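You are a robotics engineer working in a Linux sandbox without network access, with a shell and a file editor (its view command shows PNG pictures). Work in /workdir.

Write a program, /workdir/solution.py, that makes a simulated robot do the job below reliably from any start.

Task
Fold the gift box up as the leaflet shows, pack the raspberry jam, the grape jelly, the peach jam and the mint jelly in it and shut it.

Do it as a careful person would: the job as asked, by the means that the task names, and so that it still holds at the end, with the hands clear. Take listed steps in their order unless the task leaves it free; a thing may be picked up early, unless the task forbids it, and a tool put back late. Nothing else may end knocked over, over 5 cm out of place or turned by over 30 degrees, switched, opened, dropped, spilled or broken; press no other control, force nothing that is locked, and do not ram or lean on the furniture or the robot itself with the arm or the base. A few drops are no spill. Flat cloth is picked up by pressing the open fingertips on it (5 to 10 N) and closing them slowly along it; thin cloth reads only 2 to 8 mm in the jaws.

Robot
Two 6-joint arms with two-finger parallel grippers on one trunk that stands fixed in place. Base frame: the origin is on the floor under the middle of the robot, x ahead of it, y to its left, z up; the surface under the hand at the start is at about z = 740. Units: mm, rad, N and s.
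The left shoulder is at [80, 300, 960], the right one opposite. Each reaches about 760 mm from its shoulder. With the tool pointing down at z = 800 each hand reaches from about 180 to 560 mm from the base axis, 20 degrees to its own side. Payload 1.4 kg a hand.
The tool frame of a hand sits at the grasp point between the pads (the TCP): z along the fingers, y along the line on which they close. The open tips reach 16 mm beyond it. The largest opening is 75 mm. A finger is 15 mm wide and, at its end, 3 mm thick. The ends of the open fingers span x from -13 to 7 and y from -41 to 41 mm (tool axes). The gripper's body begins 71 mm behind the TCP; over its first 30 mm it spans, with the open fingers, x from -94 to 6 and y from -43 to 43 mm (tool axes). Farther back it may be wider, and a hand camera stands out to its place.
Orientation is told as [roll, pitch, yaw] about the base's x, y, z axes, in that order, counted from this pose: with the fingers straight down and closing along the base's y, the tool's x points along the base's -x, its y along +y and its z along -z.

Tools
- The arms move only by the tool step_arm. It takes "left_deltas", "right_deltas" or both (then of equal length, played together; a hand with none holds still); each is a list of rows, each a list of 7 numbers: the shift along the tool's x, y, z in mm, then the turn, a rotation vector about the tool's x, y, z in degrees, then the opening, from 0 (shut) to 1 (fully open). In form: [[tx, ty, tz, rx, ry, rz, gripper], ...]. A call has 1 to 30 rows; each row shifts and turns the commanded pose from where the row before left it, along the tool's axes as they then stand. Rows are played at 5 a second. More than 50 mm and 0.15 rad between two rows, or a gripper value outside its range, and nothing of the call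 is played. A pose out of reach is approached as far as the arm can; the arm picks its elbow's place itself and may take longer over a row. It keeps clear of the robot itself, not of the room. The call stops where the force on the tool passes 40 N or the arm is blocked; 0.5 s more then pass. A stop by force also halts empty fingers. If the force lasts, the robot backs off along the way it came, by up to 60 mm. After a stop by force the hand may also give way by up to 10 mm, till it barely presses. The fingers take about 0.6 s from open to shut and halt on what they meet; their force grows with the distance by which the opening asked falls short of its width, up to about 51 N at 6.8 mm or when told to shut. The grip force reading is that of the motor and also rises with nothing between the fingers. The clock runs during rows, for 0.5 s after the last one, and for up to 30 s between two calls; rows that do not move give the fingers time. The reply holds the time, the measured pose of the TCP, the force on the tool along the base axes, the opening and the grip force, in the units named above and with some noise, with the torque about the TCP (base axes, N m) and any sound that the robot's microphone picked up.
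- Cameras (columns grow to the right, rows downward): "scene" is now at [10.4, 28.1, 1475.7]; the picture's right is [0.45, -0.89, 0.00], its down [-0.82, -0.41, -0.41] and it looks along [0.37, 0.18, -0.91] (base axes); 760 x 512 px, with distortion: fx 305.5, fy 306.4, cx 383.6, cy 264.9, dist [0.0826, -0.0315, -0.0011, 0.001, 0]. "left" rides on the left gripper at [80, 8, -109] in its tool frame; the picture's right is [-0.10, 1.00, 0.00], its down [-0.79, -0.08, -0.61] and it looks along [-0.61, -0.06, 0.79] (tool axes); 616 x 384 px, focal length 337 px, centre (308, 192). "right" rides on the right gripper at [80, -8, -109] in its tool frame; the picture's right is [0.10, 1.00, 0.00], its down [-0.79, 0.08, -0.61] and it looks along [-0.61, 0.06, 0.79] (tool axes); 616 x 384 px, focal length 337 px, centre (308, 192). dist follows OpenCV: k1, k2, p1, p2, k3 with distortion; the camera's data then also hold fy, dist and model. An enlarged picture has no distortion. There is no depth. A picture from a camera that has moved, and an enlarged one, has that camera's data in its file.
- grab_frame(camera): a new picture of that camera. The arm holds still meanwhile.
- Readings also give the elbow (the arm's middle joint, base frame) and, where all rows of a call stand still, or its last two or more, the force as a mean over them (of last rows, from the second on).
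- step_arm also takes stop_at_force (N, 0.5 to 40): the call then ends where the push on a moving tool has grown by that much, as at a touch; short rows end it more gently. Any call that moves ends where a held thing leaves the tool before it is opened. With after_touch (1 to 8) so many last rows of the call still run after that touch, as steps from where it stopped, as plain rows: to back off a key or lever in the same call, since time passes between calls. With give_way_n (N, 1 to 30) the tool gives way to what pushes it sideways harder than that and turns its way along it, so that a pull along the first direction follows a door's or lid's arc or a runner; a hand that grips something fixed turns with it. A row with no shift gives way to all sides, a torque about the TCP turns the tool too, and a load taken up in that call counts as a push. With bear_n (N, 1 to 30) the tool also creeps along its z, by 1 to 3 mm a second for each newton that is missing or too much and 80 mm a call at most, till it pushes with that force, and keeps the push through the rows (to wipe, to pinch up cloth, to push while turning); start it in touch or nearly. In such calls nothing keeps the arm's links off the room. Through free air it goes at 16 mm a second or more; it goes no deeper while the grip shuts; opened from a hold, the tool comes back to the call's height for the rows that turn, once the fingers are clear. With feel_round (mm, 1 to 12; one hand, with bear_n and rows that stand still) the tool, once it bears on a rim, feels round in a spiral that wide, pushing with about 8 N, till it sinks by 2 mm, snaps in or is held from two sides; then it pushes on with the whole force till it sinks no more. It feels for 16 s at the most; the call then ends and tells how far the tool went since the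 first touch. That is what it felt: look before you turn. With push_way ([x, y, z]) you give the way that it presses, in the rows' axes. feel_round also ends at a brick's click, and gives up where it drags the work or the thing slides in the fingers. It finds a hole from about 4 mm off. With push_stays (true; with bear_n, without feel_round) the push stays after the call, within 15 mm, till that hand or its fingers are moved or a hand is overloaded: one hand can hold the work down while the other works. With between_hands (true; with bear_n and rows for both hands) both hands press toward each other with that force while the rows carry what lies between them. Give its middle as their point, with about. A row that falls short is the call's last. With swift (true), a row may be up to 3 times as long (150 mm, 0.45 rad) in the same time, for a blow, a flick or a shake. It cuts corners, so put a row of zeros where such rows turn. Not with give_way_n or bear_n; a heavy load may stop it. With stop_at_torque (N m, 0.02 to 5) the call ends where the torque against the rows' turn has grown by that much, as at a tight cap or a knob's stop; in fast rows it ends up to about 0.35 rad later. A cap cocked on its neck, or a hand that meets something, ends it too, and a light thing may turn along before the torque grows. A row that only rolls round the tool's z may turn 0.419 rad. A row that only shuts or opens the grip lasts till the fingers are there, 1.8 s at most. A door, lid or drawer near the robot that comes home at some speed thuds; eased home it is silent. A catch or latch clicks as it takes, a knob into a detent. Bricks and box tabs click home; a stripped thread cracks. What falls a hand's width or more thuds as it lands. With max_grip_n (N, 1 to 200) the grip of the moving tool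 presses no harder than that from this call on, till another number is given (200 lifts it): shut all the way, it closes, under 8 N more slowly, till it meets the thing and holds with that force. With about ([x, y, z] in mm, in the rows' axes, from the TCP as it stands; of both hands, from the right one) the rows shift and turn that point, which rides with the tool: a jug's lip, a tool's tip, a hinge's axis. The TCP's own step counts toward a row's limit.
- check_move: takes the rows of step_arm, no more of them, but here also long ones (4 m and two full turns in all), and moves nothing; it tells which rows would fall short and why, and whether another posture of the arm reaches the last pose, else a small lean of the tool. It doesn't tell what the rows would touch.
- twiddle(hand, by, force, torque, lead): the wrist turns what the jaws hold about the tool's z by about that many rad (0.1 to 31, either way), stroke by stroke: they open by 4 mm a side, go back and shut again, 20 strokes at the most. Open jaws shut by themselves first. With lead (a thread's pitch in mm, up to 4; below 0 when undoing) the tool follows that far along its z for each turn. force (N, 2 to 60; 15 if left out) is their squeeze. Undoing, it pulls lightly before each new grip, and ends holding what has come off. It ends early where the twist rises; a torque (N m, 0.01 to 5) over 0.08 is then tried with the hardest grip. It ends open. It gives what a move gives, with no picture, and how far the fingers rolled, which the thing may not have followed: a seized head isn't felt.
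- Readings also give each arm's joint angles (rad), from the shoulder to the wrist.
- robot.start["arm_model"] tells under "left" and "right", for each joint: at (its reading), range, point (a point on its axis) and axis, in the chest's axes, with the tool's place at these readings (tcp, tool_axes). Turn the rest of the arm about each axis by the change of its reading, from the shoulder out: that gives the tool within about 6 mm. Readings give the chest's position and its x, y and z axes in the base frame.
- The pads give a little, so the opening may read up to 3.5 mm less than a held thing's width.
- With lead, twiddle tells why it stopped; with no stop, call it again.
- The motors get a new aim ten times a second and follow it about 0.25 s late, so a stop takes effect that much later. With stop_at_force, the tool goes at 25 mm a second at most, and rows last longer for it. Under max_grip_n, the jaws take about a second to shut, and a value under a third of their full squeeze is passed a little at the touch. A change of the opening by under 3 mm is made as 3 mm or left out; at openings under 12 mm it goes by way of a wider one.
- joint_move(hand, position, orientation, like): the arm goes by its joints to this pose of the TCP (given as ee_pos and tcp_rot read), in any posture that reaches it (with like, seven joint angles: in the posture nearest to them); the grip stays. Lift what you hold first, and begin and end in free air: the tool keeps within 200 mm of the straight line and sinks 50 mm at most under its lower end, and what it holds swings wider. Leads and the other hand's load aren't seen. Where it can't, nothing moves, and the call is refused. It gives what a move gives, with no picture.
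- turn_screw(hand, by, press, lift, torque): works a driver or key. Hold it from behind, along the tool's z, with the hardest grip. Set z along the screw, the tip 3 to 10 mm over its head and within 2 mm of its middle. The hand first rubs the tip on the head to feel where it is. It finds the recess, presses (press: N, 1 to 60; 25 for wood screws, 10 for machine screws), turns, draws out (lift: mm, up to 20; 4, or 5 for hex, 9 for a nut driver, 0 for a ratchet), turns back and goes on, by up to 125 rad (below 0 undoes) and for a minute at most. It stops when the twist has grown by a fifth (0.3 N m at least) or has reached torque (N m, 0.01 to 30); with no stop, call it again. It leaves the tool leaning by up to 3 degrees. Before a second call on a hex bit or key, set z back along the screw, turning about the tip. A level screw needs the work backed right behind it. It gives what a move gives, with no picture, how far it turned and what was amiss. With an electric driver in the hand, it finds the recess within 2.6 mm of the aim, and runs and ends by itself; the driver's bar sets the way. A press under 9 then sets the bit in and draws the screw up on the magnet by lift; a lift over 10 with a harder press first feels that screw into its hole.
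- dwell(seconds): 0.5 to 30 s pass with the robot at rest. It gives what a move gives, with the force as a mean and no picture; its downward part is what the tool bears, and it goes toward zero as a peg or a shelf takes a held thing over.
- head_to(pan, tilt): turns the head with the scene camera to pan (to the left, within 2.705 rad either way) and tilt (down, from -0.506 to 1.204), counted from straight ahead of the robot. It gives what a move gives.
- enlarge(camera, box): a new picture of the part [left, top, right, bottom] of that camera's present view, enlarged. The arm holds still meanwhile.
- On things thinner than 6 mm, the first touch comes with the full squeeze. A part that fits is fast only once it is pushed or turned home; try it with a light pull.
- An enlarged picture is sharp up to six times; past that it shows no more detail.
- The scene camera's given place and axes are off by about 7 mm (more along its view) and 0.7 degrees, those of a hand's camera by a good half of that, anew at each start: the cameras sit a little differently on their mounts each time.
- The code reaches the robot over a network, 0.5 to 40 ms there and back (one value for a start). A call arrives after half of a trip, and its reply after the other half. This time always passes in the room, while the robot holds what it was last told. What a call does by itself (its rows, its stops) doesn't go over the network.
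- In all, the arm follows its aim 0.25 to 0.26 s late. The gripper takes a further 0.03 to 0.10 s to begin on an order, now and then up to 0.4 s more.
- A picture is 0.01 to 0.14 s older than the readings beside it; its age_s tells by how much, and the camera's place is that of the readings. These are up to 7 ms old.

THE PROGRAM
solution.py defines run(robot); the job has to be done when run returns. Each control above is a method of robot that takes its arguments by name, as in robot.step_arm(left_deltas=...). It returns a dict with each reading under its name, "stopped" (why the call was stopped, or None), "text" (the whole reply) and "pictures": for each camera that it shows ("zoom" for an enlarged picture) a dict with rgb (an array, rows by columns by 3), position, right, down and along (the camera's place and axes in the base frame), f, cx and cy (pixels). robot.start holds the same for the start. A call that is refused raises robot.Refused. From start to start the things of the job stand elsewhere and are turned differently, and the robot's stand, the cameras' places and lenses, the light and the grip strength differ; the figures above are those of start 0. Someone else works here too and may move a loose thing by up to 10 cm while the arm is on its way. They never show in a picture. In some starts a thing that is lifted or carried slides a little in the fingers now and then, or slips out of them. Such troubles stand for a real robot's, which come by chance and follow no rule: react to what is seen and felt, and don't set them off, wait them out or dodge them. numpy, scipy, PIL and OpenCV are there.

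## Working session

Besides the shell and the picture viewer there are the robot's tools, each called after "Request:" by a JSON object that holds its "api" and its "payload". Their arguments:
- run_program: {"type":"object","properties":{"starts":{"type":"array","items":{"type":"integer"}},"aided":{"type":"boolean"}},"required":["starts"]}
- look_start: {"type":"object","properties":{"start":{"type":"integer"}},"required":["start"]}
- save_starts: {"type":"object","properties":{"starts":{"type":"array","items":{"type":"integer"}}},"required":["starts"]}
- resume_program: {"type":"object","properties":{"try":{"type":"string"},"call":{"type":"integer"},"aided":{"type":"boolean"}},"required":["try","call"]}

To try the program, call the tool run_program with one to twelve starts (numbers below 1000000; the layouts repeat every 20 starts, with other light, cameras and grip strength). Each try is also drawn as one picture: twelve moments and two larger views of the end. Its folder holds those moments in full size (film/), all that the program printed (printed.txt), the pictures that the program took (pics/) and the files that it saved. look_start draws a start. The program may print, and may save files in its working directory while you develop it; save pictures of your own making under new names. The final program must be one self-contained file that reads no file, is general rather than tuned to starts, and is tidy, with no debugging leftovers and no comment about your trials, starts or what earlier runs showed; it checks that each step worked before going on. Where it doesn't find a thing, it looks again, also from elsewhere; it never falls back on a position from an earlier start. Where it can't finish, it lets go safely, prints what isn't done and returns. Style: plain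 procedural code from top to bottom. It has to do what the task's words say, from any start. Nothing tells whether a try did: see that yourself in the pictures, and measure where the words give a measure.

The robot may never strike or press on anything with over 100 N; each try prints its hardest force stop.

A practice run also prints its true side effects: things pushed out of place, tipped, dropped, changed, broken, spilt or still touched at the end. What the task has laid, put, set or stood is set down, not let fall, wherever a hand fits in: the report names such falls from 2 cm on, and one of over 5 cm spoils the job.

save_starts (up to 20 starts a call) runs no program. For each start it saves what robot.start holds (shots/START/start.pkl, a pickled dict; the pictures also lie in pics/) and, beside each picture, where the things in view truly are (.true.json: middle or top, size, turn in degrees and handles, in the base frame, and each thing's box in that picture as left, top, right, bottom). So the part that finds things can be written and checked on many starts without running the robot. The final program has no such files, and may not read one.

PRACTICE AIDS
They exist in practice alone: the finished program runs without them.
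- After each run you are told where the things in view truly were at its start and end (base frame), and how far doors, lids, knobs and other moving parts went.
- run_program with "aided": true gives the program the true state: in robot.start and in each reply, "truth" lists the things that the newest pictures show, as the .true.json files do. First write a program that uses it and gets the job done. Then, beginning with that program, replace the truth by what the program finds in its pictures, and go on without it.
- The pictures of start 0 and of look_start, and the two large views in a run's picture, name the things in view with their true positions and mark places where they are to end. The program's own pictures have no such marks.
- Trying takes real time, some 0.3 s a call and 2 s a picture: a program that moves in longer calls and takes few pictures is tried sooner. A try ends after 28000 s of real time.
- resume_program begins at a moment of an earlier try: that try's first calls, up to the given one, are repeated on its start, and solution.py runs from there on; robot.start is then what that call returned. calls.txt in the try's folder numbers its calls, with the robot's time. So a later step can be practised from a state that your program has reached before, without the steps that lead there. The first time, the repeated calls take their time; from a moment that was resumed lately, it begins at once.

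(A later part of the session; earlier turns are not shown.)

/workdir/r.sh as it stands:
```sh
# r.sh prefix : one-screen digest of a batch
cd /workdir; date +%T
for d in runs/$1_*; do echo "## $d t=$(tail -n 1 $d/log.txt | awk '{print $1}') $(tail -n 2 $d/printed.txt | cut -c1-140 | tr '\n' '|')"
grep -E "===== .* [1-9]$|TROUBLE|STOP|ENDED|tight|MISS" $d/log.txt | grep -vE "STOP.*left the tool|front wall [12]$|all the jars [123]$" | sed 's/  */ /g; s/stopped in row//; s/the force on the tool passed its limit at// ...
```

Request:
{"api": "run_program", "payload": {"starts": [212,213,214,215,216,217,218,219,220,221,222,223]}}

```text
start 212: the program ran to its end; ended at 864 s after 560 calls; force stops 1, the hardest at 40 N; side effects: none; picture: runs/079_start212/film.png
truly, at the start (base frame, mm): gift box middle [359.0, 212.0, 741.0], turned -83.0 degrees; raspberry jam middle [262.0, 463.0, 761.0], turned 79.0 degrees; gift box inside top [363.0, 213.0, 743.0], turned -83.0 degrees; grape jelly middle [626.0, 254.0, 761.0], turned -155.0 degrees; peach jam middle [593.0, -242.0, 761.0], turned -5.0 degrees; mint jelly middle [486.0, -149.0, 761.0], turned 168.0 degrees; gift box left back ear middle [413.0, 358.0, 741.0], turned to 0.0 degrees (shut 90.0, open 0.0); gift box back wall middle [432.0, 221.0, 741.0], turned to -0.0 degrees (shut 90.0, open 0.0); gift box left outer wall middle [339.0, 367.0, 741.0], turned to -0.0 degrees (shut 90.0, open 0.0); gift box left front ear middle [270.0, 339.0, 741.0], turned to -0.0 degrees (shut 90.0, open 0.0); gift box left wall top middle [334.0, 402.0, 741.0], turned to -0.0 degrees (shut 90.0, open 0.0); gift box front wall middle [285.0, 203.0, 741.0], turned to -0.0 degrees (shut 90.0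, open 0.0); gift box left lid wing middle [485.0, 364.0, 741.0], turned to 0.0 degrees (shut 90.0, open 0.0); gift box lid middle [504.0, 231.0, 741.0], turned to -0.0 degrees (shut 90.0, open 0.0); gift box left inner wall middle [330.0, 437.0, 741.0], turned to -0.0 degrees (shut 90.0, open 0.0); gift box tuck flap middle [572.0, 239.0, 741.0], turned to -0.0 degrees (shut 90.0, open 0.0)
truly, at the end (base frame, mm): gift box middle [398.0, 8.0, 741.0], turned -89.0 degrees; gift box left wall top middle [396.0, 128.0, 806.0], turned to 90.6 degrees (shut 90.0, open 0.0); gift box left front ear middle [372.0, 128.0, 772.0], turned to 89.3 degrees (shut 90.0, open 0.0); gift box right wall top middle [399.0, -112.0, 806.0], turned to 90.8 degrees (shut 90.0, open 0.0); gift box left outer wall middle [396.0, 132.0, 774.0], turned to 89.6 degrees (shut 90.0, open 0.0); gift box right front ear middle [375.0, -112.0, 772.0], turned to 89.3 degrees (shut 90.0, open 0.0); gift box left inner wall middle [396.0, 125.0, 775.0], turned to 88.7 degrees (shut 90.0, open 0.0); gift box left lid wing middle [399.0, 119.0, 782.0], turned to 92.6 degrees (shut 90.0, open 0.0); gift box right outer wall middle [399.0, -115.0, 774.0], turned to 89.6 degrees (shut 90.0, open 0.0); gift box right inner wall middle [399.0, -108.0, 775.0], turned to 88.6 degrees (shut 90.0, open 0.0); gift box right lid wing middle [402.0, -103.0, 782.0], turned to 93.0 degrees (shut 90.0, open 0.0)
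truly, parts that move: gift box left back ear turns from 90 (shut) to 0 (open) degrees: 0 at the start, -4.7 to 144.4 on the way, 89.3 at the end; gift box back wall turns from 90 (shut) to 0 (open) degrees: -0 at the start, -0 to 137.8 on the way, 91.2 at the end; gift box left outer wall turns from 90 (shut) to 0 (open) degrees: -0 at the start, -0 to 90.4 on the way, 89.6 at the end; gift box left front ear turns from 90 (shut) to 0 (open) degrees: -0 at the start, -0 to 148.5 on the way, 89.3 at the end; gift box left wall top turns from 90 (shut) to 0 (open) degrees: -0 at the start, -0.3 to 99.9 on the way, 90.6 at the end; gift box front wall turns from 90 (shut) to 0 (open) degrees: -0 at the start, -0 to 132.2 on the way, 89.2 at the end; gift box left lid wing turns from 90 (shut) to 0 (open) degrees: 0 at the start, 0 to 160.7 on the way, 92.6 at the end; gift box lid turns from 90 (shut) to 0 (open) degrees: -0 at the start, -1.5 to 91.5 on the way, 91.3 at the end
The box is folded, packed and shut.

start 213: the program ran to its end; ended at 827 s after 535 calls; force stops 0; side effects: none; picture: runs/079_start213/film.png
truly, at the start (base frame, mm): gift box middle [396.0, 92.0, 741.0], turned -115.0 degrees; gift box inside top [400.0, 90.0, 743.0], turned -115.0 degrees; grape jelly middle [375.0, 348.0, 761.0], turned 108.0 degrees; peach jam middle [558.0, -246.0, 761.0], turned -161.0 degrees; mint jelly middle [532.0, -163.0, 761.0], turned -124.0 degrees; gift box front wall middle [329.0, 123.0, 741.0], turned to -0.0 degrees (shut 90.0, open 0.0); gift box left front ear middle [389.0, 247.0, 741.0], turned to -0.0 degrees (shut 90.0, open 0.0); gift box right front ear middle [272.0, -2.0, 741.0], turned to -0.0 degrees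 (shut 90.0, open 0.0); gift box left outer wall middle [462.0, 233.0, 741.0], turned to -0.0 degrees (shut 90.0, open 0.0); gift box back wall middle [463.0, 61.0, 741.0], turned to -0.0 degrees (shut 90.0, open 0.0); gift box right outer wall middle [330.0, -49.0, 741.0], turned to -0.0 degrees (shut 90.0, open 0.0); gift box left wall top middle [477.0, 266.0, 741.0], turned to -0.0 degrees (shut 90.0, open 0.0); gift box left back ear middle [520.0, 186.0, 741.0], turned to 0.0 degrees (shut 90.0, open 0.0); gift box right wall top middle [315.0, -82.0, 741.0], turned to -0.0 degrees (shut 90.0, open 0.0); gift box right back ear middle [403.0, -63.0, 741.0], turned to 0.0 degrees (shut 90.0, open 0.0); gift box left inner wall middle [492.0, 297.0, 741.0], turned to -0.0 degrees (shut 90.0, open 0.0)
truly, at the end (base frame, mm): gift box middle [401.0, 1.0, 741.0], turned -87.0 degrees; gift box right wall top middle [407.0, -119.0, 806.0], turned to 91.3 degrees (shut 90.0, open 0.0); gift box left wall top middle [395.0, 121.0, 806.0], turned to 91.9 degrees (shut 90.0, open 0.0); gift box right front ear middle [383.0, -120.0, 772.0], turned to 89.3 degrees (shut 90.0, open 0.0); gift box left front ear middle [371.0, 120.0, 772.0], turned to 89.3 degrees (shut 90.0, open 0.0); gift box right outer wall middle [407.0, -123.0, 774.0], turned to 89.6 degrees (shut 90.0, open 0.0); gift box left outer wall middle [395.0, 124.0, 774.0], turned to 89.6 degrees (shut 90.0, open 0.0); gift box right inner wall middle [407.0, -116.0, 775.0], turned to 88.1 degrees (shut 90.0, open 0.0); gift box left inner wall middle [395.0, 117.0, 775.0], turned to 87.4 degrees (shut 90.0, open 0.0); gift box right lid wing middle [409.0, -110.0, 782.0], turned to 92.0 degrees (shut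 90.0, open 0.0); gift box left lid wing middle [399.0, 112.0, 782.0], turned to 93.0 degrees (shut 90.0, open 0.0)
truly, parts that move: gift box front wall turns from 90 (shut) to 0 (open) degrees: -0 at the start, -0 to 131 on the way, 89.2 at the end; gift box left front ear turns from 90 (shut) to 0 (open) degrees: -0 at the start, -0 to 150.9 on the way, 89.3 at the end; gift box right front ear turns from 90 (shut) to 0 (open) degrees: -0 at the start, -0 to 146.4 on the way, 89.3 at the end; gift box left outer wall turns from 90 (shut) to 0 (open) degrees: -0 at the start, -0 to 90.4 on the way, 89.6 at the end; gift box back wall turns from 90 (shut) to 0 (open) degrees: -0 at the start, -0 to 138.1 on the way, 91.2 at the end; gift box right outer wall turns from 90 (shut) to 0 (open) degrees: -0 at the start, -0.3 to 90.4 on the way, 89.6 at the end; gift box left wall top turns from 90 (shut) to 0 (open) degrees: -0 at the start, -0.3 to 99.7 on the way, 91.9 at the end; gift box left back ear turns from 90 (shut) to 0 (open) degrees: 0 at the start, -5.2 to 145.6 on the way, 89.3 at the end
The box is folded, packed and shut.

start 214: the program ran to its end; ended at 867 s after 570 calls; force stops 0; side effects: none; picture: runs/079_start214/film.png
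truly, at the start (base frame, mm): gift box middle [249.0, 4.0, 741.0], turned -90.0 degrees; raspberry jam middle [377.0, 286.0, 761.0], turned -110.0 degrees; gift box inside top [253.0, 4.0, 743.0], turned -90.0 degrees; grape jelly middle [468.0, 369.0, 761.0], turned -137.0 degrees; peach jam middle [262.0, -307.0, 761.0], turned 82.0 degrees; mint jelly middle [375.0, -251.0, 761.0], turned 91.0 degrees; gift box right back ear middle [320.0, -134.0, 741.0], turned to 0.0 degrees (shut 90.0, open 0.0); gift box left back ear middle [321.0, 141.0, 741.0], turned to 0.0 degrees (shut 90.0, open 0.0); gift box right outer wall middle [248.0, -152.0, 741.0], turned to -0.0 degrees (shut 90.0, open 0.0); gift box left lid wing middle [394.0, 138.0, 741.0], turned to 0.0 degrees (shut 90.0, open 0.0); gift box right lid wing middle [393.0, -131.0, 741.0], turned to 0.0 degrees (shut 90.0, open 0.0); gift box left wall top middle [250.0, 196.0, 741.0], turned to -0.0 degrees (shut 90.0, open 0.0); gift box left outer wall middle [249.0, 160.0, 741.0], turned to -0.0 degrees (shut 90.0, open 0.0); gift box left inner wall middle [250.0, 231.0, 741.0], turned to -0.0 degrees (shut 90.0, open 0.0); gift box right wall top middle [248.0, -188.0, 741.0], turned to -0.0 degrees (shut 90.0, open 0.0); gift box back wall middle [323.0, 4.0, 741.0], turned to -0.0 degrees (shut 90.0, open 0.0)
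truly, at the end (base frame, mm): gift box middle [395.0, 1.0, 741.0], turned -92.0 degrees; gift box right wall top middle [390.0, -119.0, 806.0], turned to 93.6 degrees (shut 90.0, open 0.0); gift box right front ear middle [366.0, -118.0, 772.0], turned to 89.3 degrees (shut 90.0, open 0.0); gift box right outer wall middle [390.0, -123.0, 774.0], turned to 89.6 degrees (shut 90.0, open 0.0); gift box right inner wall middle [391.0, -116.0, 774.0], turned to 85.7 degrees (shut 90.0, open 0.0); gift box left wall top middle [400.0, 121.0, 806.0], turned to 93.7 degrees (shut 90.0, open 0.0); gift box right lid wing middle [394.0, -110.0, 782.0], turned to 93.0 degrees (shut 90.0, open 0.0); gift box left front ear middle [376.0, 122.0, 772.0], turned to 89.3 degrees (shut 90.0, open 0.0); gift box left outer wall middle [400.0, 124.0, 774.0], turned to 89.6 degrees (shut 90.0, open 0.0); gift box left inner wall middle [399.0, 117.0, 774.0], turned to 85.7 degrees (shut 90.0, open 0.0); gift box left lid wing middle [402.0, 111.0, 782.0], turned to 92.8 degrees (shut 90.0, open 0.0)
truly, parts that move: gift box right back ear turns from 90 (shut) to 0 (open) degrees: 0 at the start, -2.3 to 141.9 on the way, 89.3 at the end; gift box left back ear turns from 90 (shut) to 0 (open) degrees: 0 at the start, -4.7 to 143.3 on the way, 89.3 at the end; gift box right outer wall turns from 90 (shut) to 0 (open) degrees: -0 at the start, -0.5 to 90.4 on the way, 89.6 at the end; gift box left lid wing turns from 90 (shut) to 0 (open) degrees: 0 at the start, 0 to 160.4 on the way, 92.8 at the end; gift box right lid wing turns from 90 (shut) to 0 (open) degrees: 0 at the start, 0 to 160.4 on the way, 93 at the end; gift box left wall top turns from 90 (shut) to 0 (open)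 degrees: -0 at the start, -0.2 to 99.8 on the way, 93.7 at the end; gift box left outer wall turns from 90 (shut) to 0 (open) degrees: -0 at the start, -0 to 90.4 on the way, 89.6 at the end; gift box left inner wall turns from 90 (shut) to 0 (open) degrees: -0 at the start, -0 to 111.2 on the way, 85.7 at the end
The box is folded, packed and shut.

start 215: the program ran to its end; ended at 911 s after 601 calls; force stops 0; side effects: none; picture: runs/079_start215/film.png
truly, at the start (base frame, mm): gift box middle [329.0, 17.0, 741.0], turned -72.0 degrees; raspberry jam middle [534.0, 340.0, 761.0], turned 168.0 degrees; gift box inside top [333.0, 18.0, 743.0], turned -72.0 degrees; grape jelly middle [340.0, 365.0, 761.0], turned -9.0 degrees; peach jam middle [577.0, -140.0, 761.0], turned -146.0 degrees; mint jelly middle [504.0, -181.0, 761.0], turned 70.0 degrees; gift box left back ear middle [355.0, 170.0, 741.0], turned to 0.0 degrees (shut 90.0, open 0.0); gift box left outer wall middle [281.0, 165.0, 741.0], turned to -0.0 degrees (shut 90.0, open 0.0); gift box left lid wing middle [425.0, 190.0, 741.0], turned to 0.0 degrees (shut 90.0, open 0.0); gift box left wall top middle [270.0, 199.0, 741.0], turned to -0.0 degrees (shut 90.0, open 0.0); gift box left inner wall middle [259.0, 233.0, 741.0], turned to -0.0 degrees (shut 90.0, open 0.0); gift box left front ear middle [218.0, 126.0, 741.0], turned to -0.0 degrees (shut 90.0, open 0.0); gift box back wall middle [399.0, 39.0, 741.0], turned to -0.0 degrees (shut 90.0, open 0.0); gift box lid middle [468.0, 62.0, 741.0], turned to -0.0 degrees (shut 90.0, open 0.0); gift box front wall middle [259.0, -6.0, 741.0], turned to -0.0 degrees (shut 90.0, open 0.0); gift box tuck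 flap middle [534.0, 83.0, 741.0], turned to -0.0 degrees (shut 90.0, open 0.0)
truly, at the end (base frame, mm): gift box middle [395.0, 3.0, 741.0], turned -88.0 degrees; gift box left wall top middle [390.0, 123.0, 806.0], turned to 92.2 degrees (shut 90.0, open 0.0); gift box left front ear middle [366.0, 122.0, 772.0], turned to 89.3 degrees (shut 90.0, open 0.0); gift box left outer wall middle [390.0, 126.0, 774.0], turned to 89.6 degrees (shut 90.0, open 0.0); gift box left inner wall middle [391.0, 119.0, 775.0], turned to 87.2 degrees (shut 90.0, open 0.0); gift box right wall top middle [399.0, -117.0, 806.0], turned to 93.7 degrees (shut 90.0, open 0.0); gift box left lid wing middle [394.0, 113.0, 782.0], turned to 93.3 degrees (shut 90.0, open 0.0); gift box right front ear middle [375.0, -118.0, 772.0], turned to 89.3 degrees (shut 90.0, open 0.0); gift box right outer wall middle [399.0, -121.0, 774.0], turned to 89.6 degrees (shut 90.0, open 0.0); gift box right inner wall middle [399.0, -114.0, 774.0], turned to 85.6 degrees (shut 90.0, open 0.0); gift box right lid wing middle [401.0, -108.0, 782.0], turned to 93.3 degrees (shut 90.0, open 0.0)
truly, parts that move: gift box left back ear turns from 90 (shut) to 0 (open) degrees: 0 at the start, -4.6 to 147.9 on the way, 89.3 at the end; gift box left outer wall turns from 90 (shut) to 0 (open) degrees: -0 at the start, -0 to 90.4 on the way, 89.6 at the end; gift box left lid wing turns from 90 (shut) to 0 (open) degrees: 0 at the start, 0 to 161.2 on the way, 93.3 at the end; gift box left wall top turns from 90 (shut) to 0 (open) degrees: -0 at the start, -0.3 to 99.6 on the way, 92.2 at the end; gift box left inner wall turns from 90 (shut) to 0 (open) degrees: -0 at the start, -0.3 to 111.2 on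 the way, 87.2 at the end; gift box left front ear turns from 90 (shut) to 0 (open) degrees: -0 at the start, -0.1 to 151.9 on the way, 89.3 at the end; gift box back wall turns from 90 (shut) to 0 (open) degrees: -0 at the start, -0 to 137.8 on the way, 91.2 at the end; gift box lid turns from 90 (shut) to 0 (open) degrees: -0 at the start, -1.1 to 91.5 on the way, 91.3 at the end
The box is folded, packed and shut.

start 216: the program ran to its end; ended at 908 s after 571 calls; force stops 1, the hardest at 40 N; side effects: none; picture: runs/079_start216/film.png
truly, at the start (base frame, mm): gift box middle [453.0, 206.0, 741.0], turned -115.0 degrees; raspberry jam middle [615.0, 406.0, 761.0], turned 9.0 degrees; gift box inside top [457.0, 204.0, 743.0], turned -115.0 degrees; grape jelly middle [531.0, 527.0, 761.0], turned -154.0 degrees; peach jam middle [518.0, -124.0, 761.0], turned 162.0 degrees; mint jelly middle [434.0, -214.0, 761.0], turned -114.0 degrees; gift box right inner wall middle [356.0, 1.0, 741.0], turned to -0.0 degrees (shut 90.0, open 0.0); gift box front wall middle [387.0, 237.0, 741.0], turned to -0.0 degrees (shut 90.0, open 0.0); gift box right wall top middle [371.0, 32.0, 741.0], turned to -0.0 degrees (shut 90.0, open 0.0); gift box right outer wall middle [386.0, 65.0, 741.0], turned to -0.0 degrees (shut 90.0, open 0.0); gift box right front ear middle [329.0, 112.0, 741.0], turned to -0.0 degrees (shut 90.0, open 0.0); gift box left front ear middle [447.0, 361.0, 741.0], turned to -0.0 degrees (shut 90.0, open 0.0); gift box right back ear middle [459.0, 50.0, 741.0], turned to 0.0 degrees (shut 90.0, open 0.0); gift box left outer wall middle [520.0, 347.0, 741.0], turned to -0.0 degrees (shut 90.0, open 0.0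); gift box right lid wing middle [526.0, 22.0, 741.0], turned to 0.0 degrees (shut 90.0, open 0.0); gift box back wall middle [520.0, 174.0, 741.0], turned to -0.0 degrees (shut 90.0, open 0.0)
truly, at the end (base frame, mm): gift box middle [391.0, 1.0, 741.0], turned -89.0 degrees; gift box right wall top middle [393.0, -120.0, 807.0], turned to 89.8 degrees (shut 90.0, open 0.0); gift box right front ear middle [369.0, -120.0, 772.0], turned to 89.3 degrees (shut 90.0, open 0.0); gift box left wall top middle [389.0, 121.0, 806.0], turned to 91.7 degrees (shut 90.0, open 0.0); gift box right outer wall middle [393.0, -123.0, 774.0], turned to 89.6 degrees (shut 90.0, open 0.0); gift box left front ear middle [365.0, 120.0, 772.0], turned to 89.3 degrees (shut 90.0, open 0.0); gift box right inner wall middle [393.0, -116.0, 775.0], turned to 89.5 degrees (shut 90.0, open 0.0); gift box left outer wall middle [389.0, 124.0, 774.0], turned to 89.6 degrees (shut 90.0, open 0.0); gift box right lid wing middle [396.0, -110.0, 782.0], turned to 92.9 degrees (shut 90.0, open 0.0); gift box left inner wall middle [389.0, 117.0, 775.0], turned to 87.6 degrees (shut 90.0, open 0.0); gift box left lid wing middle [392.0, 111.0, 782.0], turned to 93.8 degrees (shut 90.0, open 0.0)
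truly, parts that move: gift box right inner wall turns from 90 (shut) to 0 (open) degrees: -0 at the start, -0 to 110.6 on the way, 89.5 at the end; gift box front wall turns from 90 (shut) to 0 (open) degrees: -0 at the start, -0 to 120.8 on the way, 89.2 at the end; gift box right wall top turns from 90 (shut) to 0 (open) degrees: -0 at the start, -0.2 to 100.1 on the way, 89.8 at the end; gift box right outer wall turns from 90 (shut) to 0 (open) degrees: -0 at the start, -0 to 90.4 on the way, 89.6 at the end; gift box right front ear turns from 90 (shut) to 0 (open) degrees: -0 at the start, -0 to 146.2 on the way, 89.3 at the end; gift box left front ear turns from 90 (shut) to 0 (open) degrees: -0 at the start, -0 to 149.2 on the way, 89.3 at the end; gift box right back ear turns from 90 (shut) to 0 (open) degrees: 0 at the start, -1.1 to 141.6 on the way, 89.3 at the end; gift box left outer wall turns from 90 (shut) to 0 (open) degrees: -0 at the start, -0 to 90.4 on the way, 89.6 at the end
The box is folded, packed and shut.

start 217: the program ran to its end; ended at 804 s after 531 calls; force stops 1, the hardest at 40 N; side effects: none; picture: runs/079_start217/film.png
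truly, at the start (base frame, mm): gift box middle [283.0, 57.0, 741.0], turned -111.0 degrees; raspberry jam middle [447.0, 472.0, 761.0], turned -40.0 degrees; gift box inside top [286.0, 55.0, 743.0], turned -111.0 degrees; grape jelly middle [342.0, 517.0, 761.0], turned 149.0 degrees; peach jam middle [295.0, -252.0, 761.0], turned 63.0 degrees; mint jelly middle [529.0, -60.0, 761.0], turned -118.0 degrees; gift box right outer wall middle [226.0, -89.0, 741.0], turned to -0.0 degrees (shut 90.0, open 0.0); gift box back wall middle [352.0, 30.0, 741.0], turned to -0.0 degrees (shut 90.0, open 0.0); gift box right back ear middle [300.0, -98.0, 741.0], turned to 0.0 degrees (shut 90.0, open 0.0); gift box front wall middle [214.0, 84.0, 741.0], turned to -0.0 degrees (shut 90.0, open 0.0); gift box left inner wall middle [365.0, 268.0, 741.0], turned to -0.0 degrees (shut 90.0, open 0.0); gift box right wall top middle [213.0, -122.0, 741.0], turned to -0.0 degrees (shut 90.0, open 0.0); gift box right lid wing middle [368.0, -122.0, 741.0], turned to 0.0 degrees (shut 90.0, open 0.0); gift box lid middle [419.0, 3.0, 741.0], turned to -0.0 degrees (shut 90.0, open 0.0); gift box left wall top middle [353.0, 235.0, 741.0], turned to -0.0 degrees (shut 90.0, open 0.0); gift box right inner wall middle [200.0, -154.0, 741.0], turned to -0.0 degrees (shut 90.0, open 0.0)
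truly, at the end (base frame, mm): gift box middle [400.0, 3.0, 741.0], turned -90.0 degrees; gift box left wall top middle [400.0, 123.0, 806.0], turned to 93.8 degrees (shut 90.0, open 0.0); gift box left front ear middle [376.0, 123.0, 772.0], turned to 89.3 degrees (shut 90.0, open 0.0); gift box right wall top middle [399.0, -117.0, 806.0], turned to 91.7 degrees (shut 90.0, open 0.0); gift box left outer wall middle [400.0, 126.0, 774.0], turned to 89.6 degrees (shut 90.0, open 0.0); gift box right front ear middle [375.0, -117.0, 772.0], turned to 89.3 degrees (shut 90.0, open 0.0); gift box left inner wall middle [400.0, 119.0, 774.0], turned to 85.5 degrees (shut 90.0, open 0.0); gift box left lid wing middle [403.0, 114.0, 782.0], turned to 92.6 degrees (shut 90.0, open 0.0); gift box right outer wall middle [399.0, -121.0, 774.0], turned to 89.6 degrees (shut 90.0, open 0.0); gift box right inner wall middle [399.0, -113.0, 775.0], turned to 87.7 degrees (shut 90.0, open 0.0); gift box right lid wing middle [402.0, -108.0, 782.0], turned to 92.6 degrees (shut 90.0, open 0.0)
truly, parts that move: gift box right outer wall turns from 90 (shut) to 0 (open) degrees: -0 at the start, -0 to 90.4 on the way, 89.6 at the end; gift box back wall turns from 90 (shut) to 0 (open) degrees: -0 at the start, -0 to 138.2 on the way, 91.2 at the end; gift box right back ear turns from 90 (shut) to 0 (open) degrees: 0 at the start, -1.1 to 143.5 on the way, 89.3 at the end; gift box front wall turns from 90 (shut) to 0 (open) degrees: -0 at the start, -0 to 127.2 on the way, 89.2 at the end; gift box left inner wall turns from 90 (shut) to 0 (open) degrees: -0 at the start, -0 to 110.4 on the way, 85.5 at the end; gift box right wall top turns from 90 (shut) to 0 (open) degrees: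 -0 at the start, -0.1 to 100 on the way, 91.7 at the end; gift box right lid wing turns from 90 (shut) to 0 (open) degrees: 0 at the start, 0 to 159.6 on the way, 92.6 at the end; gift box lid turns from 90 (shut) to 0 (open) degrees: -0 at the start, -2.1 to 91.5 on the way, 91.4 at the end
The box is folded, packed and shut.

start 218: the program ran to its end; ended at 901 s after 568 calls; force stops 0; side effects: none; picture: runs/079_start218/film.png
truly, at the start (base frame, mm): gift box middle [300.0, 162.0, 741.0], turned -91.0 degrees; raspberry jam middle [387.0, 352.0, 761.0], turned -160.0 degrees; gift box inside top [304.0, 162.0, 743.0], turned -91.0 degrees; grape jelly middle [511.0, 353.0, 761.0], turned 175.0 degrees; peach jam middle [490.0, -99.0, 761.0], turned 167.0 degrees; mint jelly middle [365.0, -235.0, 761.0], turned -36.0 degrees; gift box right wall top middle [299.0, -30.0, 741.0], turned to -0.0 degrees (shut 90.0, open 0.0); gift box right inner wall middle [298.0, -65.0, 741.0], turned to -0.0 degrees (shut 90.0, open 0.0); gift box right outer wall middle [299.0, 6.0, 741.0], turned to -0.0 degrees (shut 90.0, open 0.0); gift box right front ear middle [227.0, 25.0, 741.0], turned to -0.0 degrees (shut 90.0, open 0.0); gift box right back ear middle [371.0, 23.0, 741.0], turned to 0.0 degrees (shut 90.0, open 0.0); gift box left outer wall middle [302.0, 318.0, 741.0], turned to -0.0 degrees (shut 90.0, open 0.0); gift box left wall top middle [302.0, 354.0, 741.0], turned to -0.0 degrees (shut 90.0, open 0.0); gift box left back ear middle [374.0, 299.0, 741.0], turned to 0.0 degrees (shut 90.0, open 0.0); gift box left inner wall middle [303.0, 389.0, 741.0], turned to -0.0 degrees (shut 90.0, open 0.0); gift box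 left front ear middle [230.0, 300.0, 741.0], turned to -0.0 degrees (shut 90.0, open 0.0)
truly, at the end (base frame, mm): gift box middle [391.0, 3.0, 741.0], turned -90.0 degrees; gift box left wall top middle [391.0, 123.0, 806.0], turned to 92.4 degrees (shut 90.0, open 0.0); gift box right wall top middle [392.0, -117.0, 806.0], turned to 92.7 degrees (shut 90.0, open 0.0); gift box left front ear middle [367.0, 123.0, 772.0], turned to 89.3 degrees (shut 90.0, open 0.0); gift box right front ear middle [367.0, -117.0, 772.0], turned to 89.3 degrees (shut 90.0, open 0.0); gift box left outer wall middle [391.0, 127.0, 774.0], turned to 89.6 degrees (shut 90.0, open 0.0); gift box right outer wall middle [392.0, -120.0, 774.0], turned to 89.6 degrees (shut 90.0, open 0.0); gift box left inner wall middle [391.0, 120.0, 775.0], turned to 86.9 degrees (shut 90.0, open 0.0); gift box left lid wing middle [394.0, 114.0, 782.0], turned to 92.4 degrees (shut 90.0, open 0.0); gift box right inner wall middle [391.0, -113.0, 775.0], turned to 86.7 degrees (shut 90.0, open 0.0); gift box right lid wing middle [394.0, -108.0, 782.0], turned to 93.0 degrees (shut 90.0, open 0.0)
truly, parts that move: gift box right wall top turns from 90 (shut) to 0 (open) degrees: -0 at the start, -0 to 99.8 on the way, 92.7 at the end; gift box right inner wall turns from 90 (shut) to 0 (open) degrees: -0 at the start, -0 to 110.7 on the way, 86.7 at the end; gift box right outer wall turns from 90 (shut) to 0 (open) degrees: -0 at the start, -0.4 to 90.4 on the way, 89.6 at the end; gift box right front ear turns from 90 (shut) to 0 (open) degrees: -0 at the start, -0.1 to 144.5 on the way, 89.3 at the end; gift box right back ear turns from 90 (shut) to 0 (open) degrees: 0 at the start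, -1.1 to 142.9 on the way, 89.3 at the end; gift box left outer wall turns from 90 (shut) to 0 (open) degrees: -0 at the start, -0 to 90.4 on the way, 89.6 at the end; gift box left wall top turns from 90 (shut) to 0 (open) degrees: -0 at the start, -0.2 to 99.5 on the way, 92.4 at the end; gift box left back ear turns from 90 (shut) to 0 (open) degrees: 0 at the start, -4.1 to 143.5 on the way, 89.3 at the end
The box is folded, packed and shut.

start 219: the program ran to its end; ended at 892 s after 564 calls; force stops 1, the hardest at 40 N; side effects: none; picture: runs/079_start219/film.png
truly, at the start (base frame, mm): gift box middle [449.0, -59.0, 741.0], turned -87.0 degrees; raspberry jam middle [428.0, 333.0, 761.0], turned 77.0 degrees; gift box inside top [453.0, -58.0, 743.0], turned -87.0 degrees; grape jelly middle [556.0, 234.0, 761.0], turned 154.0 degrees; peach jam middle [596.0, -252.0, 761.0], turned 83.0 degrees; mint jelly middle [626.0, -343.0, 761.0], turned -156.0 degrees; gift box left front ear middle [370.0, 75.0, 741.0], turned to -0.0 degrees (shut 90.0, open 0.0); gift box left wall top middle [439.0, 133.0, 741.0], turned to -0.0 degrees (shut 90.0, open 0.0); gift box left outer wall middle [441.0, 97.0, 741.0], turned to -0.0 degrees (shut 90.0, open 0.0); gift box left inner wall middle [438.0, 168.0, 741.0], turned to -0.0 degrees (shut 90.0, open 0.0); gift box front wall middle [375.0, -62.0, 741.0], turned to -0.0 degrees (shut 90.0, open 0.0); gift box left back ear middle [514.0, 83.0, 741.0], turned to 0.0 degrees (shut 90.0, open 0.0); gift box back wall middle [523.0, -55.0, 741.0], turned to -0.0 degrees (shut 90.0, open 0.0); gift box left lid wing middle [587.0, 84.0, 741.0], turned to 0.0 degrees (shut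 90.0, open 0.0); gift box right front ear middle [384.0, -200.0, 741.0], turned to -0.0 degrees (shut 90.0, open 0.0); gift box right inner wall middle [461.0, -285.0, 741.0], turned to -0.0 degrees (shut 90.0, open 0.0)
truly, at the end (base frame, mm): gift box middle [389.0, -1.0, 741.0], turned -89.0 degrees; gift box right wall top middle [391.0, -121.0, 806.0], turned to 93.2 degrees (shut 90.0, open 0.0); gift box right front ear middle [367.0, -121.0, 772.0], turned to 89.3 degrees (shut 90.0, open 0.0); gift box left wall top middle [387.0, 119.0, 806.0], turned to 93.5 degrees (shut 90.0, open 0.0); gift box right outer wall middle [391.0, -124.0, 774.0], turned to 89.6 degrees (shut 90.0, open 0.0); gift box left front ear middle [363.0, 119.0, 772.0], turned to 89.3 degrees (shut 90.0, open 0.0); gift box right inner wall middle [391.0, -117.0, 774.0], turned to 86.2 degrees (shut 90.0, open 0.0); gift box right lid wing middle [394.0, -111.0, 782.0], turned to 93.3 degrees (shut 90.0, open 0.0); gift box left outer wall middle [387.0, 123.0, 774.0], turned to 89.6 degrees (shut 90.0, open 0.0); gift box left inner wall middle [387.0, 116.0, 774.0], turned to 85.9 degrees (shut 90.0, open 0.0); gift box left lid wing middle [390.0, 110.0, 782.0], turned to 93.5 degrees (shut 90.0, open 0.0)
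truly, parts that move: gift box left front ear turns from 90 (shut) to 0 (open) degrees: -0 at the start, -1.1 to 149.6 on the way, 89.3 at the end; gift box left wall top turns from 90 (shut) to 0 (open) degrees: -0 at the start, -0.3 to 99.9 on the way, 93.5 at the end; gift box left outer wall turns from 90 (shut) to 0 (open) degrees: -0 at the start, -0 to 90.4 on the way, 89.6 at the end; gift box left inner wall turns from 90 (shut) to 0 (open) degrees: -0 at the start, -0 to 110.3 on the way, 85.9 at the end; gift box front wall turns from 90 (shut) to 0 (open) degrees: -0 at the start, -0 to 132.2 on the way, 89.2 at the end; gift box left back ear turns from 90 (shut) to 0 (open) degrees: 0 at the start, -5.3 to 144.3 on the way, 89.3 at the end; gift box back wall turns from 90 (shut) to 0 (open) degrees: -0 at the start, -0 to 138.2 on the way, 91.2 at the end; gift box left lid wing turns from 90 (shut) to 0 (open) degrees: 0 at the start, 0 to 161 on the way, 93.5 at the end
The box is folded, packed and shut.

start 220: the program ran to its end; ended at 845 s after 552 calls; force stops 1, the hardest at 40 N; side effects: none; picture: runs/079_start220/film.png
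truly, at the start (base frame, mm): gift box middle [417.0, 128.0, 741.0], turned -103.0 degrees; raspberry jam middle [622.0, 278.0, 761.0], turned -13.0 degrees; gift box inside top [421.0, 127.0, 743.0], turned -103.0 degrees; grape jelly middle [541.0, 326.0, 761.0], turned 118.0 degrees; peach jam middle [578.0, -81.0, 761.0], turned 57.0 degrees; mint jelly middle [484.0, -122.0, 761.0], turned 97.0 degrees; gift box left front ear middle [377.0, 279.0, 741.0], turned to -0.0 degrees (shut 90.0, open 0.0); gift box front wall middle [345.0, 144.0, 741.0], turned to -0.0 degrees (shut 90.0, open 0.0); gift box left outer wall middle [451.0, 281.0, 741.0], turned to -0.0 degrees (shut 90.0, open 0.0); gift box left wall top middle [459.0, 316.0, 741.0], turned to -0.0 degrees (shut 90.0, open 0.0); gift box left inner wall middle [466.0, 350.0, 741.0], turned to -0.0 degrees (shut 90.0, open 0.0); gift box left back ear middle [517.0, 247.0, 741.0], turned to 0.0 degrees (shut 90.0, open 0.0); gift box back wall middle [489.0, 112.0, 741.0], turned to -0.0 degrees (shut 90.0, open 0.0); gift box right front ear middle [316.0, 10.0, 741.0], turned to -0.0 degrees (shut 90.0, open 0.0); gift box right outer wall middle [383.0, -24.0, 741.0], turned to -0.0 degrees (shut 90.0, open 0.0); gift box left lid wing middle [588.0, 228.0, 741.0], turned to 0.0 degrees (shut 90.0, open 0.0)
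truly, at the end (base frame, mm): gift box middle [403.0, -9.0, 741.0], turned -91.0 degrees; gift box right wall top middle [401.0, -130.0, 806.0], turned to 92.1 degrees (shut 90.0, open 0.0); gift box right front ear middle [377.0, -129.0, 772.0], turned to 89.3 degrees (shut 90.0, open 0.0); gift box left wall top middle [406.0, 111.0, 806.0], turned to 90.4 degrees (shut 90.0, open 0.0); gift box left front ear middle [382.0, 111.0, 772.0], turned to 89.3 degrees (shut 90.0, open 0.0); gift box right outer wall middle [401.0, -133.0, 774.0], turned to 89.6 degrees (shut 90.0, open 0.0); gift box right inner wall middle [401.0, -126.0, 775.0], turned to 87.2 degrees (shut 90.0, open 0.0); gift box left outer wall middle [406.0, 114.0, 774.0], turned to 89.6 degrees (shut 90.0, open 0.0); gift box right lid wing middle [404.0, -120.0, 782.0], turned to 94.0 degrees (shut 90.0, open 0.0); gift box left inner wall middle [406.0, 107.0, 775.0], turned to 88.9 degrees (shut 90.0, open 0.0); gift box left lid wing middle [408.0, 101.0, 782.0], turned to 94.3 degrees (shut 90.0, open 0.0)
truly, parts that move: gift box left front ear turns from 90 (shut) to 0 (open) degrees: -0 at the start, -0 to 149.8 on the way, 89.3 at the end; gift box front wall turns from 90 (shut) to 0 (open) degrees: -0 at the start, -0 to 133.7 on the way, 89.2 at the end; gift box left outer wall turns from 90 (shut) to 0 (open) degrees: -0 at the start, -0 to 90.4 on the way, 89.6 at the end; gift box left wall top turns from 90 (shut) to 0 (open) degrees: -0 at the start, -0.3 to 100 on the way, 90.4 at the end; gift box left inner wall turns from 90 (shut) to 0 (open) degrees: -0 at the start, -0 to 110.3 on the way, 88.9 at the end; gift box left back ear turns from 90 (shut) to 0 (open)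 degrees: 0 at the start, -3.8 to 142.5 on the way, 89.3 at the end; gift box back wall turns from 90 (shut) to 0 (open) degrees: -0 at the start, -0 to 137.2 on the way, 91.2 at the end; gift box right front ear turns from 90 (shut) to 0 (open) degrees: -0 at the start, -0 to 146.5 on the way, 89.3 at the end
The box is folded, packed and shut.

start 221: the program ran to its end; ended at 896 s after 587 calls; force stops 0; side effects: none; picture: runs/079_start221/film.png
truly, at the start (base frame, mm): gift box middle [386.0, -7.0, 741.0], turned -81.0 degrees; raspberry jam middle [233.0, 171.0, 761.0], turned -6.0 degrees; gift box inside top [390.0, -6.0, 743.0], turned -81.0 degrees; grape jelly middle [494.0, 248.0, 761.0], turned -177.0 degrees; peach jam middle [329.0, -286.0, 761.0], turned -62.0 degrees; mint jelly middle [290.0, -199.0, 761.0], turned -125.0 degrees; gift box left front ear middle [294.0, 118.0, 741.0], turned to -0.0 degrees (shut 90.0, open 0.0); gift box left outer wall middle [363.0, 147.0, 741.0], turned to -0.0 degrees (shut 90.0, open 0.0); gift box left wall top middle [358.0, 183.0, 741.0], turned to -0.0 degrees (shut 90.0, open 0.0); gift box left inner wall middle [352.0, 217.0, 741.0], turned to -0.0 degrees (shut 90.0, open 0.0); gift box left back ear middle [437.0, 140.0, 741.0], turned to 0.0 degrees (shut 90.0, open 0.0); gift box front wall middle [313.0, -18.0, 741.0], turned to -0.0 degrees (shut 90.0, open 0.0); gift box back wall middle [459.0, 4.0, 741.0], turned to -0.0 degrees (shut 90.0, open 0.0); gift box left lid wing middle [509.0, 148.0, 741.0], turned to 0.0 degrees (shut 90.0, open 0.0); gift box right front ear middle [335.0, -154.0, 741.0], turned to -0.0 degrees (shut 90.0, open 0.0); gift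 box lid middle [531.0, 15.0, 741.0], turned to -0.0 degrees (shut 90.0, open 0.0)
truly, at the end (base frame, mm): gift box middle [399.0, 5.0, 741.0], turned -91.0 degrees; gift box left wall top middle [400.0, 126.0, 806.0], turned to 92.5 degrees (shut 90.0, open 0.0); gift box left front ear middle [376.0, 126.0, 772.0], turned to 89.3 degrees (shut 90.0, open 0.0); gift box left outer wall middle [401.0, 129.0, 774.0], turned to 89.6 degrees (shut 90.0, open 0.0); gift box right wall top middle [397.0, -115.0, 806.0], turned to 92.8 degrees (shut 90.0, open 0.0); gift box left inner wall middle [400.0, 122.0, 775.0], turned to 86.8 degrees (shut 90.0, open 0.0); gift box right front ear middle [373.0, -114.0, 772.0], turned to 89.3 degrees (shut 90.0, open 0.0); gift box left lid wing middle [403.0, 116.0, 782.0], turned to 93.2 degrees (shut 90.0, open 0.0); gift box right outer wall middle [397.0, -118.0, 774.0], turned to 89.6 degrees (shut 90.0, open 0.0); gift box right inner wall middle [397.0, -111.0, 775.0], turned to 86.5 degrees (shut 90.0, open 0.0); gift box right lid wing middle [400.0, -105.0, 782.0], turned to 93.2 degrees (shut 90.0, open 0.0)
truly, parts that move: gift box left front ear turns from 90 (shut) to 0 (open) degrees: -0 at the start, -0 to 147.8 on the way, 89.3 at the end; gift box left outer wall turns from 90 (shut) to 0 (open) degrees: -0 at the start, -0 to 90.4 on the way, 89.6 at the end; gift box left wall top turns from 90 (shut) to 0 (open) degrees: -0 at the start, -0.4 to 99.9 on the way, 92.5 at the end; gift box left inner wall turns from 90 (shut) to 0 (open) degrees: -0 at the start, -0 to 109.5 on the way, 86.8 at the end; gift box left back ear turns from 90 (shut) to 0 (open) degrees: 0 at the start, -4.2 to 145.9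 on the way, 89.3 at the end; gift box front wall turns from 90 (shut) to 0 (open) degrees: -0 at the start, -0 to 129.8 on the way, 89.2 at the end; gift box back wall turns from 90 (shut) to 0 (open) degrees: -0 at the start, -0 to 137.5 on the way, 91.2 at the end; gift box left lid wing turns from 90 (shut) to 0 (open) degrees: 0 at the start, 0 to 161.5 on the way, 93.2 at the end
The box is folded, packed and shut.

start 222: the program ran to its end; ended at 868 s after 572 calls; force stops 0; side effects: none; picture: runs/079_start222/film.png
truly, at the start (base frame, mm): gift box middle [384.0, -2.0, 741.0], turned -88.0 degrees; raspberry jam middle [479.0, 220.0, 761.0], turned -178.0 degrees; gift box inside top [388.0, -2.0, 743.0], turned -88.0 degrees; grape jelly middle [597.0, 288.0, 761.0], turned 22.0 degrees; peach jam middle [460.0, -335.0, 761.0], turned -1.0 degrees; mint jelly middle [593.0, -352.0, 761.0], turned -43.0 degrees; gift box right front ear middle [316.0, -142.0, 741.0], turned to -0.0 degrees (shut 90.0, open 0.0); gift box right outer wall middle [388.0, -158.0, 741.0], turned to -0.0 degrees (shut 90.0, open 0.0); gift box right wall top middle [389.0, -194.0, 741.0], turned to -0.0 degrees (shut 90.0, open 0.0); gift box front wall middle [310.0, -4.0, 741.0], turned to -0.0 degrees (shut 90.0, open 0.0); gift box right inner wall middle [390.0, -229.0, 741.0], turned to -0.0 degrees (shut 90.0, open 0.0); gift box right back ear middle [460.0, -138.0, 741.0], turned to 0.0 degrees (shut 90.0, open 0.0); gift box back wall middle [458.0, 0.0, 741.0], turned to -0.0 degrees (shut 90.0, open 0.0); gift box right lid wing middle [532.0, -133.0, 741.0], turned to 0.0 degrees (shut 90.0, open 0.0); gift box lid middle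 [530.0, 2.0, 741.0], turned to -0.0 degrees (shut 90.0, open 0.0); gift box left front ear middle [308.0, 133.0, 741.0], turned to -0.0 degrees (shut 90.0, open 0.0)
truly, at the end (base frame, mm): gift box middle [400.0, -6.0, 741.0], turned -90.0 degrees; gift box right wall top middle [400.0, -126.0, 806.0], turned to 92.5 degrees (shut 90.0, open 0.0); gift box right front ear middle [376.0, -126.0, 772.0], turned to 89.3 degrees (shut 90.0, open 0.0); gift box right outer wall middle [400.0, -130.0, 774.0], turned to 89.6 degrees (shut 90.0, open 0.0); gift box left wall top middle [401.0, 114.0, 806.0], turned to 93.3 degrees (shut 90.0, open 0.0); gift box right inner wall middle [400.0, -123.0, 775.0], turned to 86.9 degrees (shut 90.0, open 0.0); gift box right lid wing middle [403.0, -117.0, 782.0], turned to 92.9 degrees (shut 90.0, open 0.0); gift box left front ear middle [377.0, 114.0, 772.0], turned to 89.3 degrees (shut 90.0, open 0.0); gift box left outer wall middle [401.0, 117.0, 774.0], turned to 89.6 degrees (shut 90.0, open 0.0); gift box left inner wall middle [401.0, 110.0, 774.0], turned to 86.1 degrees (shut 90.0, open 0.0); gift box left lid wing middle [404.0, 104.0, 782.0], turned to 93.6 degrees (shut 90.0, open 0.0)
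truly, parts that move: gift box right front ear turns from 90 (shut) to 0 (open) degrees: -0 at the start, -0 to 146.7 on the way, 89.3 at the end; gift box right outer wall turns from 90 (shut) to 0 (open) degrees: -0 at the start, -0 to 90.4 on the way, 89.6 at the end; gift box right wall top turns from 90 (shut) to 0 (open) degrees: -0 at the start, -0 to 100 on the way, 92.5 at the end; gift box front wall turns from 90 (shut) to 0 (open) degrees: -0 at the start, -0 to 121.4 on the way, 89.2 at the end; gift box right inner wall turns from 90 (shut) to 0 (open) degrees: -0 at the start, -0 to 111.9 on the way, 86.9 at the end; gift box right back ear turns from 90 (shut) to 0 (open) degrees: 0 at the start, -1.3 to 143.1 on the way, 89.3 at the end; gift box back wall turns from 90 (shut) to 0 (open) degrees: -0 at the start, -0 to 137.7 on the way, 91.2 at the end; gift box right lid wing turns from 90 (shut) to 0 (open) degrees: 0 at the start, 0 to 161.1 on the way, 92.9 at the end
The box is folded, packed and shut.

start 223: the program ran to its end; ended at 878 s after 597 calls; force stops 0; side effects: none; picture: runs/079_start223/film.png
truly, at the start (base frame, mm): gift box middle [373.0, -78.0, 741.0], turned -110.0 degrees; raspberry jam middle [591.0, 128.0, 761.0], turned -79.0 degrees; gift box inside top [377.0, -79.0, 743.0], turned -110.0 degrees; grape jelly middle [482.0, 219.0, 761.0], turned 138.0 degrees; peach jam middle [539.0, -353.0, 761.0], turned 23.0 degrees; mint jelly middle [360.0, -374.0, 761.0], turned 57.0 degrees; gift box right inner wall middle [295.0, -291.0, 741.0], turned to -0.0 degrees (shut 90.0, open 0.0); gift box right wall top middle [307.0, -258.0, 741.0], turned to -0.0 degrees (shut 90.0, open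 0.0); gift box right outer wall middle [320.0, -224.0, 741.0], turned to -0.0 degrees (shut 90.0, open 0.0); gift box left inner wall middle [451.0, 135.0, 741.0], turned to -0.0 degrees (shut 90.0, open 0.0); gift box right back ear middle [394.0, -232.0, 741.0], turned to 0.0 degrees (shut 90.0, open 0.0); gift box right front ear middle [258.0, -183.0, 741.0], turned to -0.0 degrees (shut 90.0, open 0.0); gift box left wall top middle [439.0, 102.0, 741.0], turned to -0.0 degrees (shut 90.0, open 0.0); gift box right lid wing middle [463.0, -254.0, 741.0], turned to 0.0 degrees (shut 90.0, open 0.0); gift box left front ear middle [352.0, 76.0, 741.0], turned to -0.0 degrees (shut 90.0, open 0.0); gift box left outer wall middle [426.0, 69.0, 741.0], turned to -0.0 degrees (shut 90.0, open 0.0)
truly, at the end (base frame, mm): gift box middle [396.0, 11.0, 741.0], turned -90.0 degrees; gift box left wall top middle [395.0, 131.0, 806.0], turned to 90.7 degrees (shut 90.0, open 0.0); gift box left front ear middle [371.0, 131.0, 772.0], turned to 89.3 degrees (shut 90.0, open 0.0); gift box left outer wall middle [395.0, 135.0, 774.0], turned to 89.6 degrees (shut 90.0, open 0.0); gift box left inner wall middle [395.0, 127.0, 775.0], turned to 88.7 degrees (shut 90.0, open 0.0); gift box right wall top middle [397.0, -109.0, 806.0], turned to 93.9 degrees (shut 90.0, open 0.0); gift box left lid wing middle [398.0, 122.0, 782.0], turned to 92.0 degrees (shut 90.0, open 0.0); gift box right front ear middle [373.0, -109.0, 772.0], turned to 89.3 degrees (shut 90.0, open 0.0); gift box right outer wall middle [397.0, -112.0, 774.0], turned to 89.6 degrees (shut 90.0, open 0.0); gift box right inner wall middle [397.0, -105.0, 774.0], turned to 85.5 degrees (shut 90.0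, open 0.0); gift box right lid wing middle [399.0, -99.0, 782.0], turned to 94.1 degrees (shut 90.0, open 0.0)
truly, parts that move: gift box right inner wall turns from 90 (shut) to 0 (open) degrees: -0 at the start, -0 to 110.8 on the way, 85.5 at the end; gift box right wall top turns from 90 (shut) to 0 (open) degrees: -0 at the start, -0 to 99.1 on the way, 93.9 at the end; gift box right outer wall turns from 90 (shut) to 0 (open) degrees: -0 at the start, -0 to 90.4 on the way, 89.6 at the end; gift box left inner wall turns from 90 (shut) to 0 (open) degrees: -0 at the start, -0 to 109.8 on the way, 88.7 at the end; gift box right back ear turns from 90 (shut) to 0 (open) degrees: 0 at the start, -1.1 to 141 on the way, 89.3 at the end; gift box right front ear turns from 90 (shut) to 0 (open) degrees: -0 at the start, -0 to 143.3 on the way, 89.3 at the end; gift box left wall top turns from 90 (shut) to 0 (open) degrees: -0 at the start, -0.2 to 99.9 on the way, 90.7 at the end; gift box right lid wing turns from 90 (shut) to 0 (open) degrees: 0 at the start, 0 to 162.4 on the way, 94.1 at the end
The box is folded, packed and shut.
```

```bash
cd /workdir; sh r.sh 079 100 10; grep -h "tuck by edge" runs/079_*/log.txt | awk '{printf "%s/%s ", $5,$6}'
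```

```text
06:13:39
## runs/079_start212 t=864.1 The box is folded, packed and shut.|
 391.5 STOP  5 (left hand):  40 N 
## runs/079_start213 t=826.8 The box is folded, packed and shut.|
## runs/079_start214 t=866.5 The box is folded, packed and shut.|
 60.9 TROUBLE the peach jam isn't where it was
 67.2 again: stand the jars aside 1
## runs/079_start215 t=910.9 The box is folded, packed and shut.|
 256.5 again: raise the front wall 3
## runs/079_start216 t=907.8 The box is folded, packed and shut.|
 115.5 again: slide the blank into reach 1
 251.9 STOP  3 (right hand):  40 N 
 251.9 TROUBLE  3 (right hand):  40 N 
 274.2 again: raise the front wall 3
## runs/079_start217 t=803.9 The box is folded, packed and shut.|
 322.9 STOP  5 (left hand):  40 N 
## runs/079_start218 t=901.0 The box is folded, packed and shut.|
## runs/079_start219 t=892.3 The box is folded, packed and shut.|
 418.4 STOP  5 (right hand):  40 N 
 858.9 again: shut the lid 1
## runs/079_start220 t=844.9 The box is folded, packed and shut.|
 395.8 STOP  5 (right hand):  40 N 
 775.3 tight way right 1861.3 14
 789.5 tight way right 1923.6 18
## runs/079_start221 t=895.7 The box is folded, packed and shut.|
 266.9 again: raise the front wall 3
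 720.0 TROUBLE  4 (right hand): the held thing left the tool; the commanded pose is now the measured
 725.8 again: pack all the jars 4
## runs/079_start222 t=867.9 The box is folded, packed and shut.|
 478.1 again: lock the right side wall 1
## runs/079_start223 t=878.0 The box is folded, packed and shut.|
 112.0 again: slide the blank into reach 1
72/0.46 73/0.44 72/0.47 73/0.46 70/0.47 73/0.49 70/0.45 72/0.44 64/0.44 73/0.41 73/0.51 73/0.51 
```

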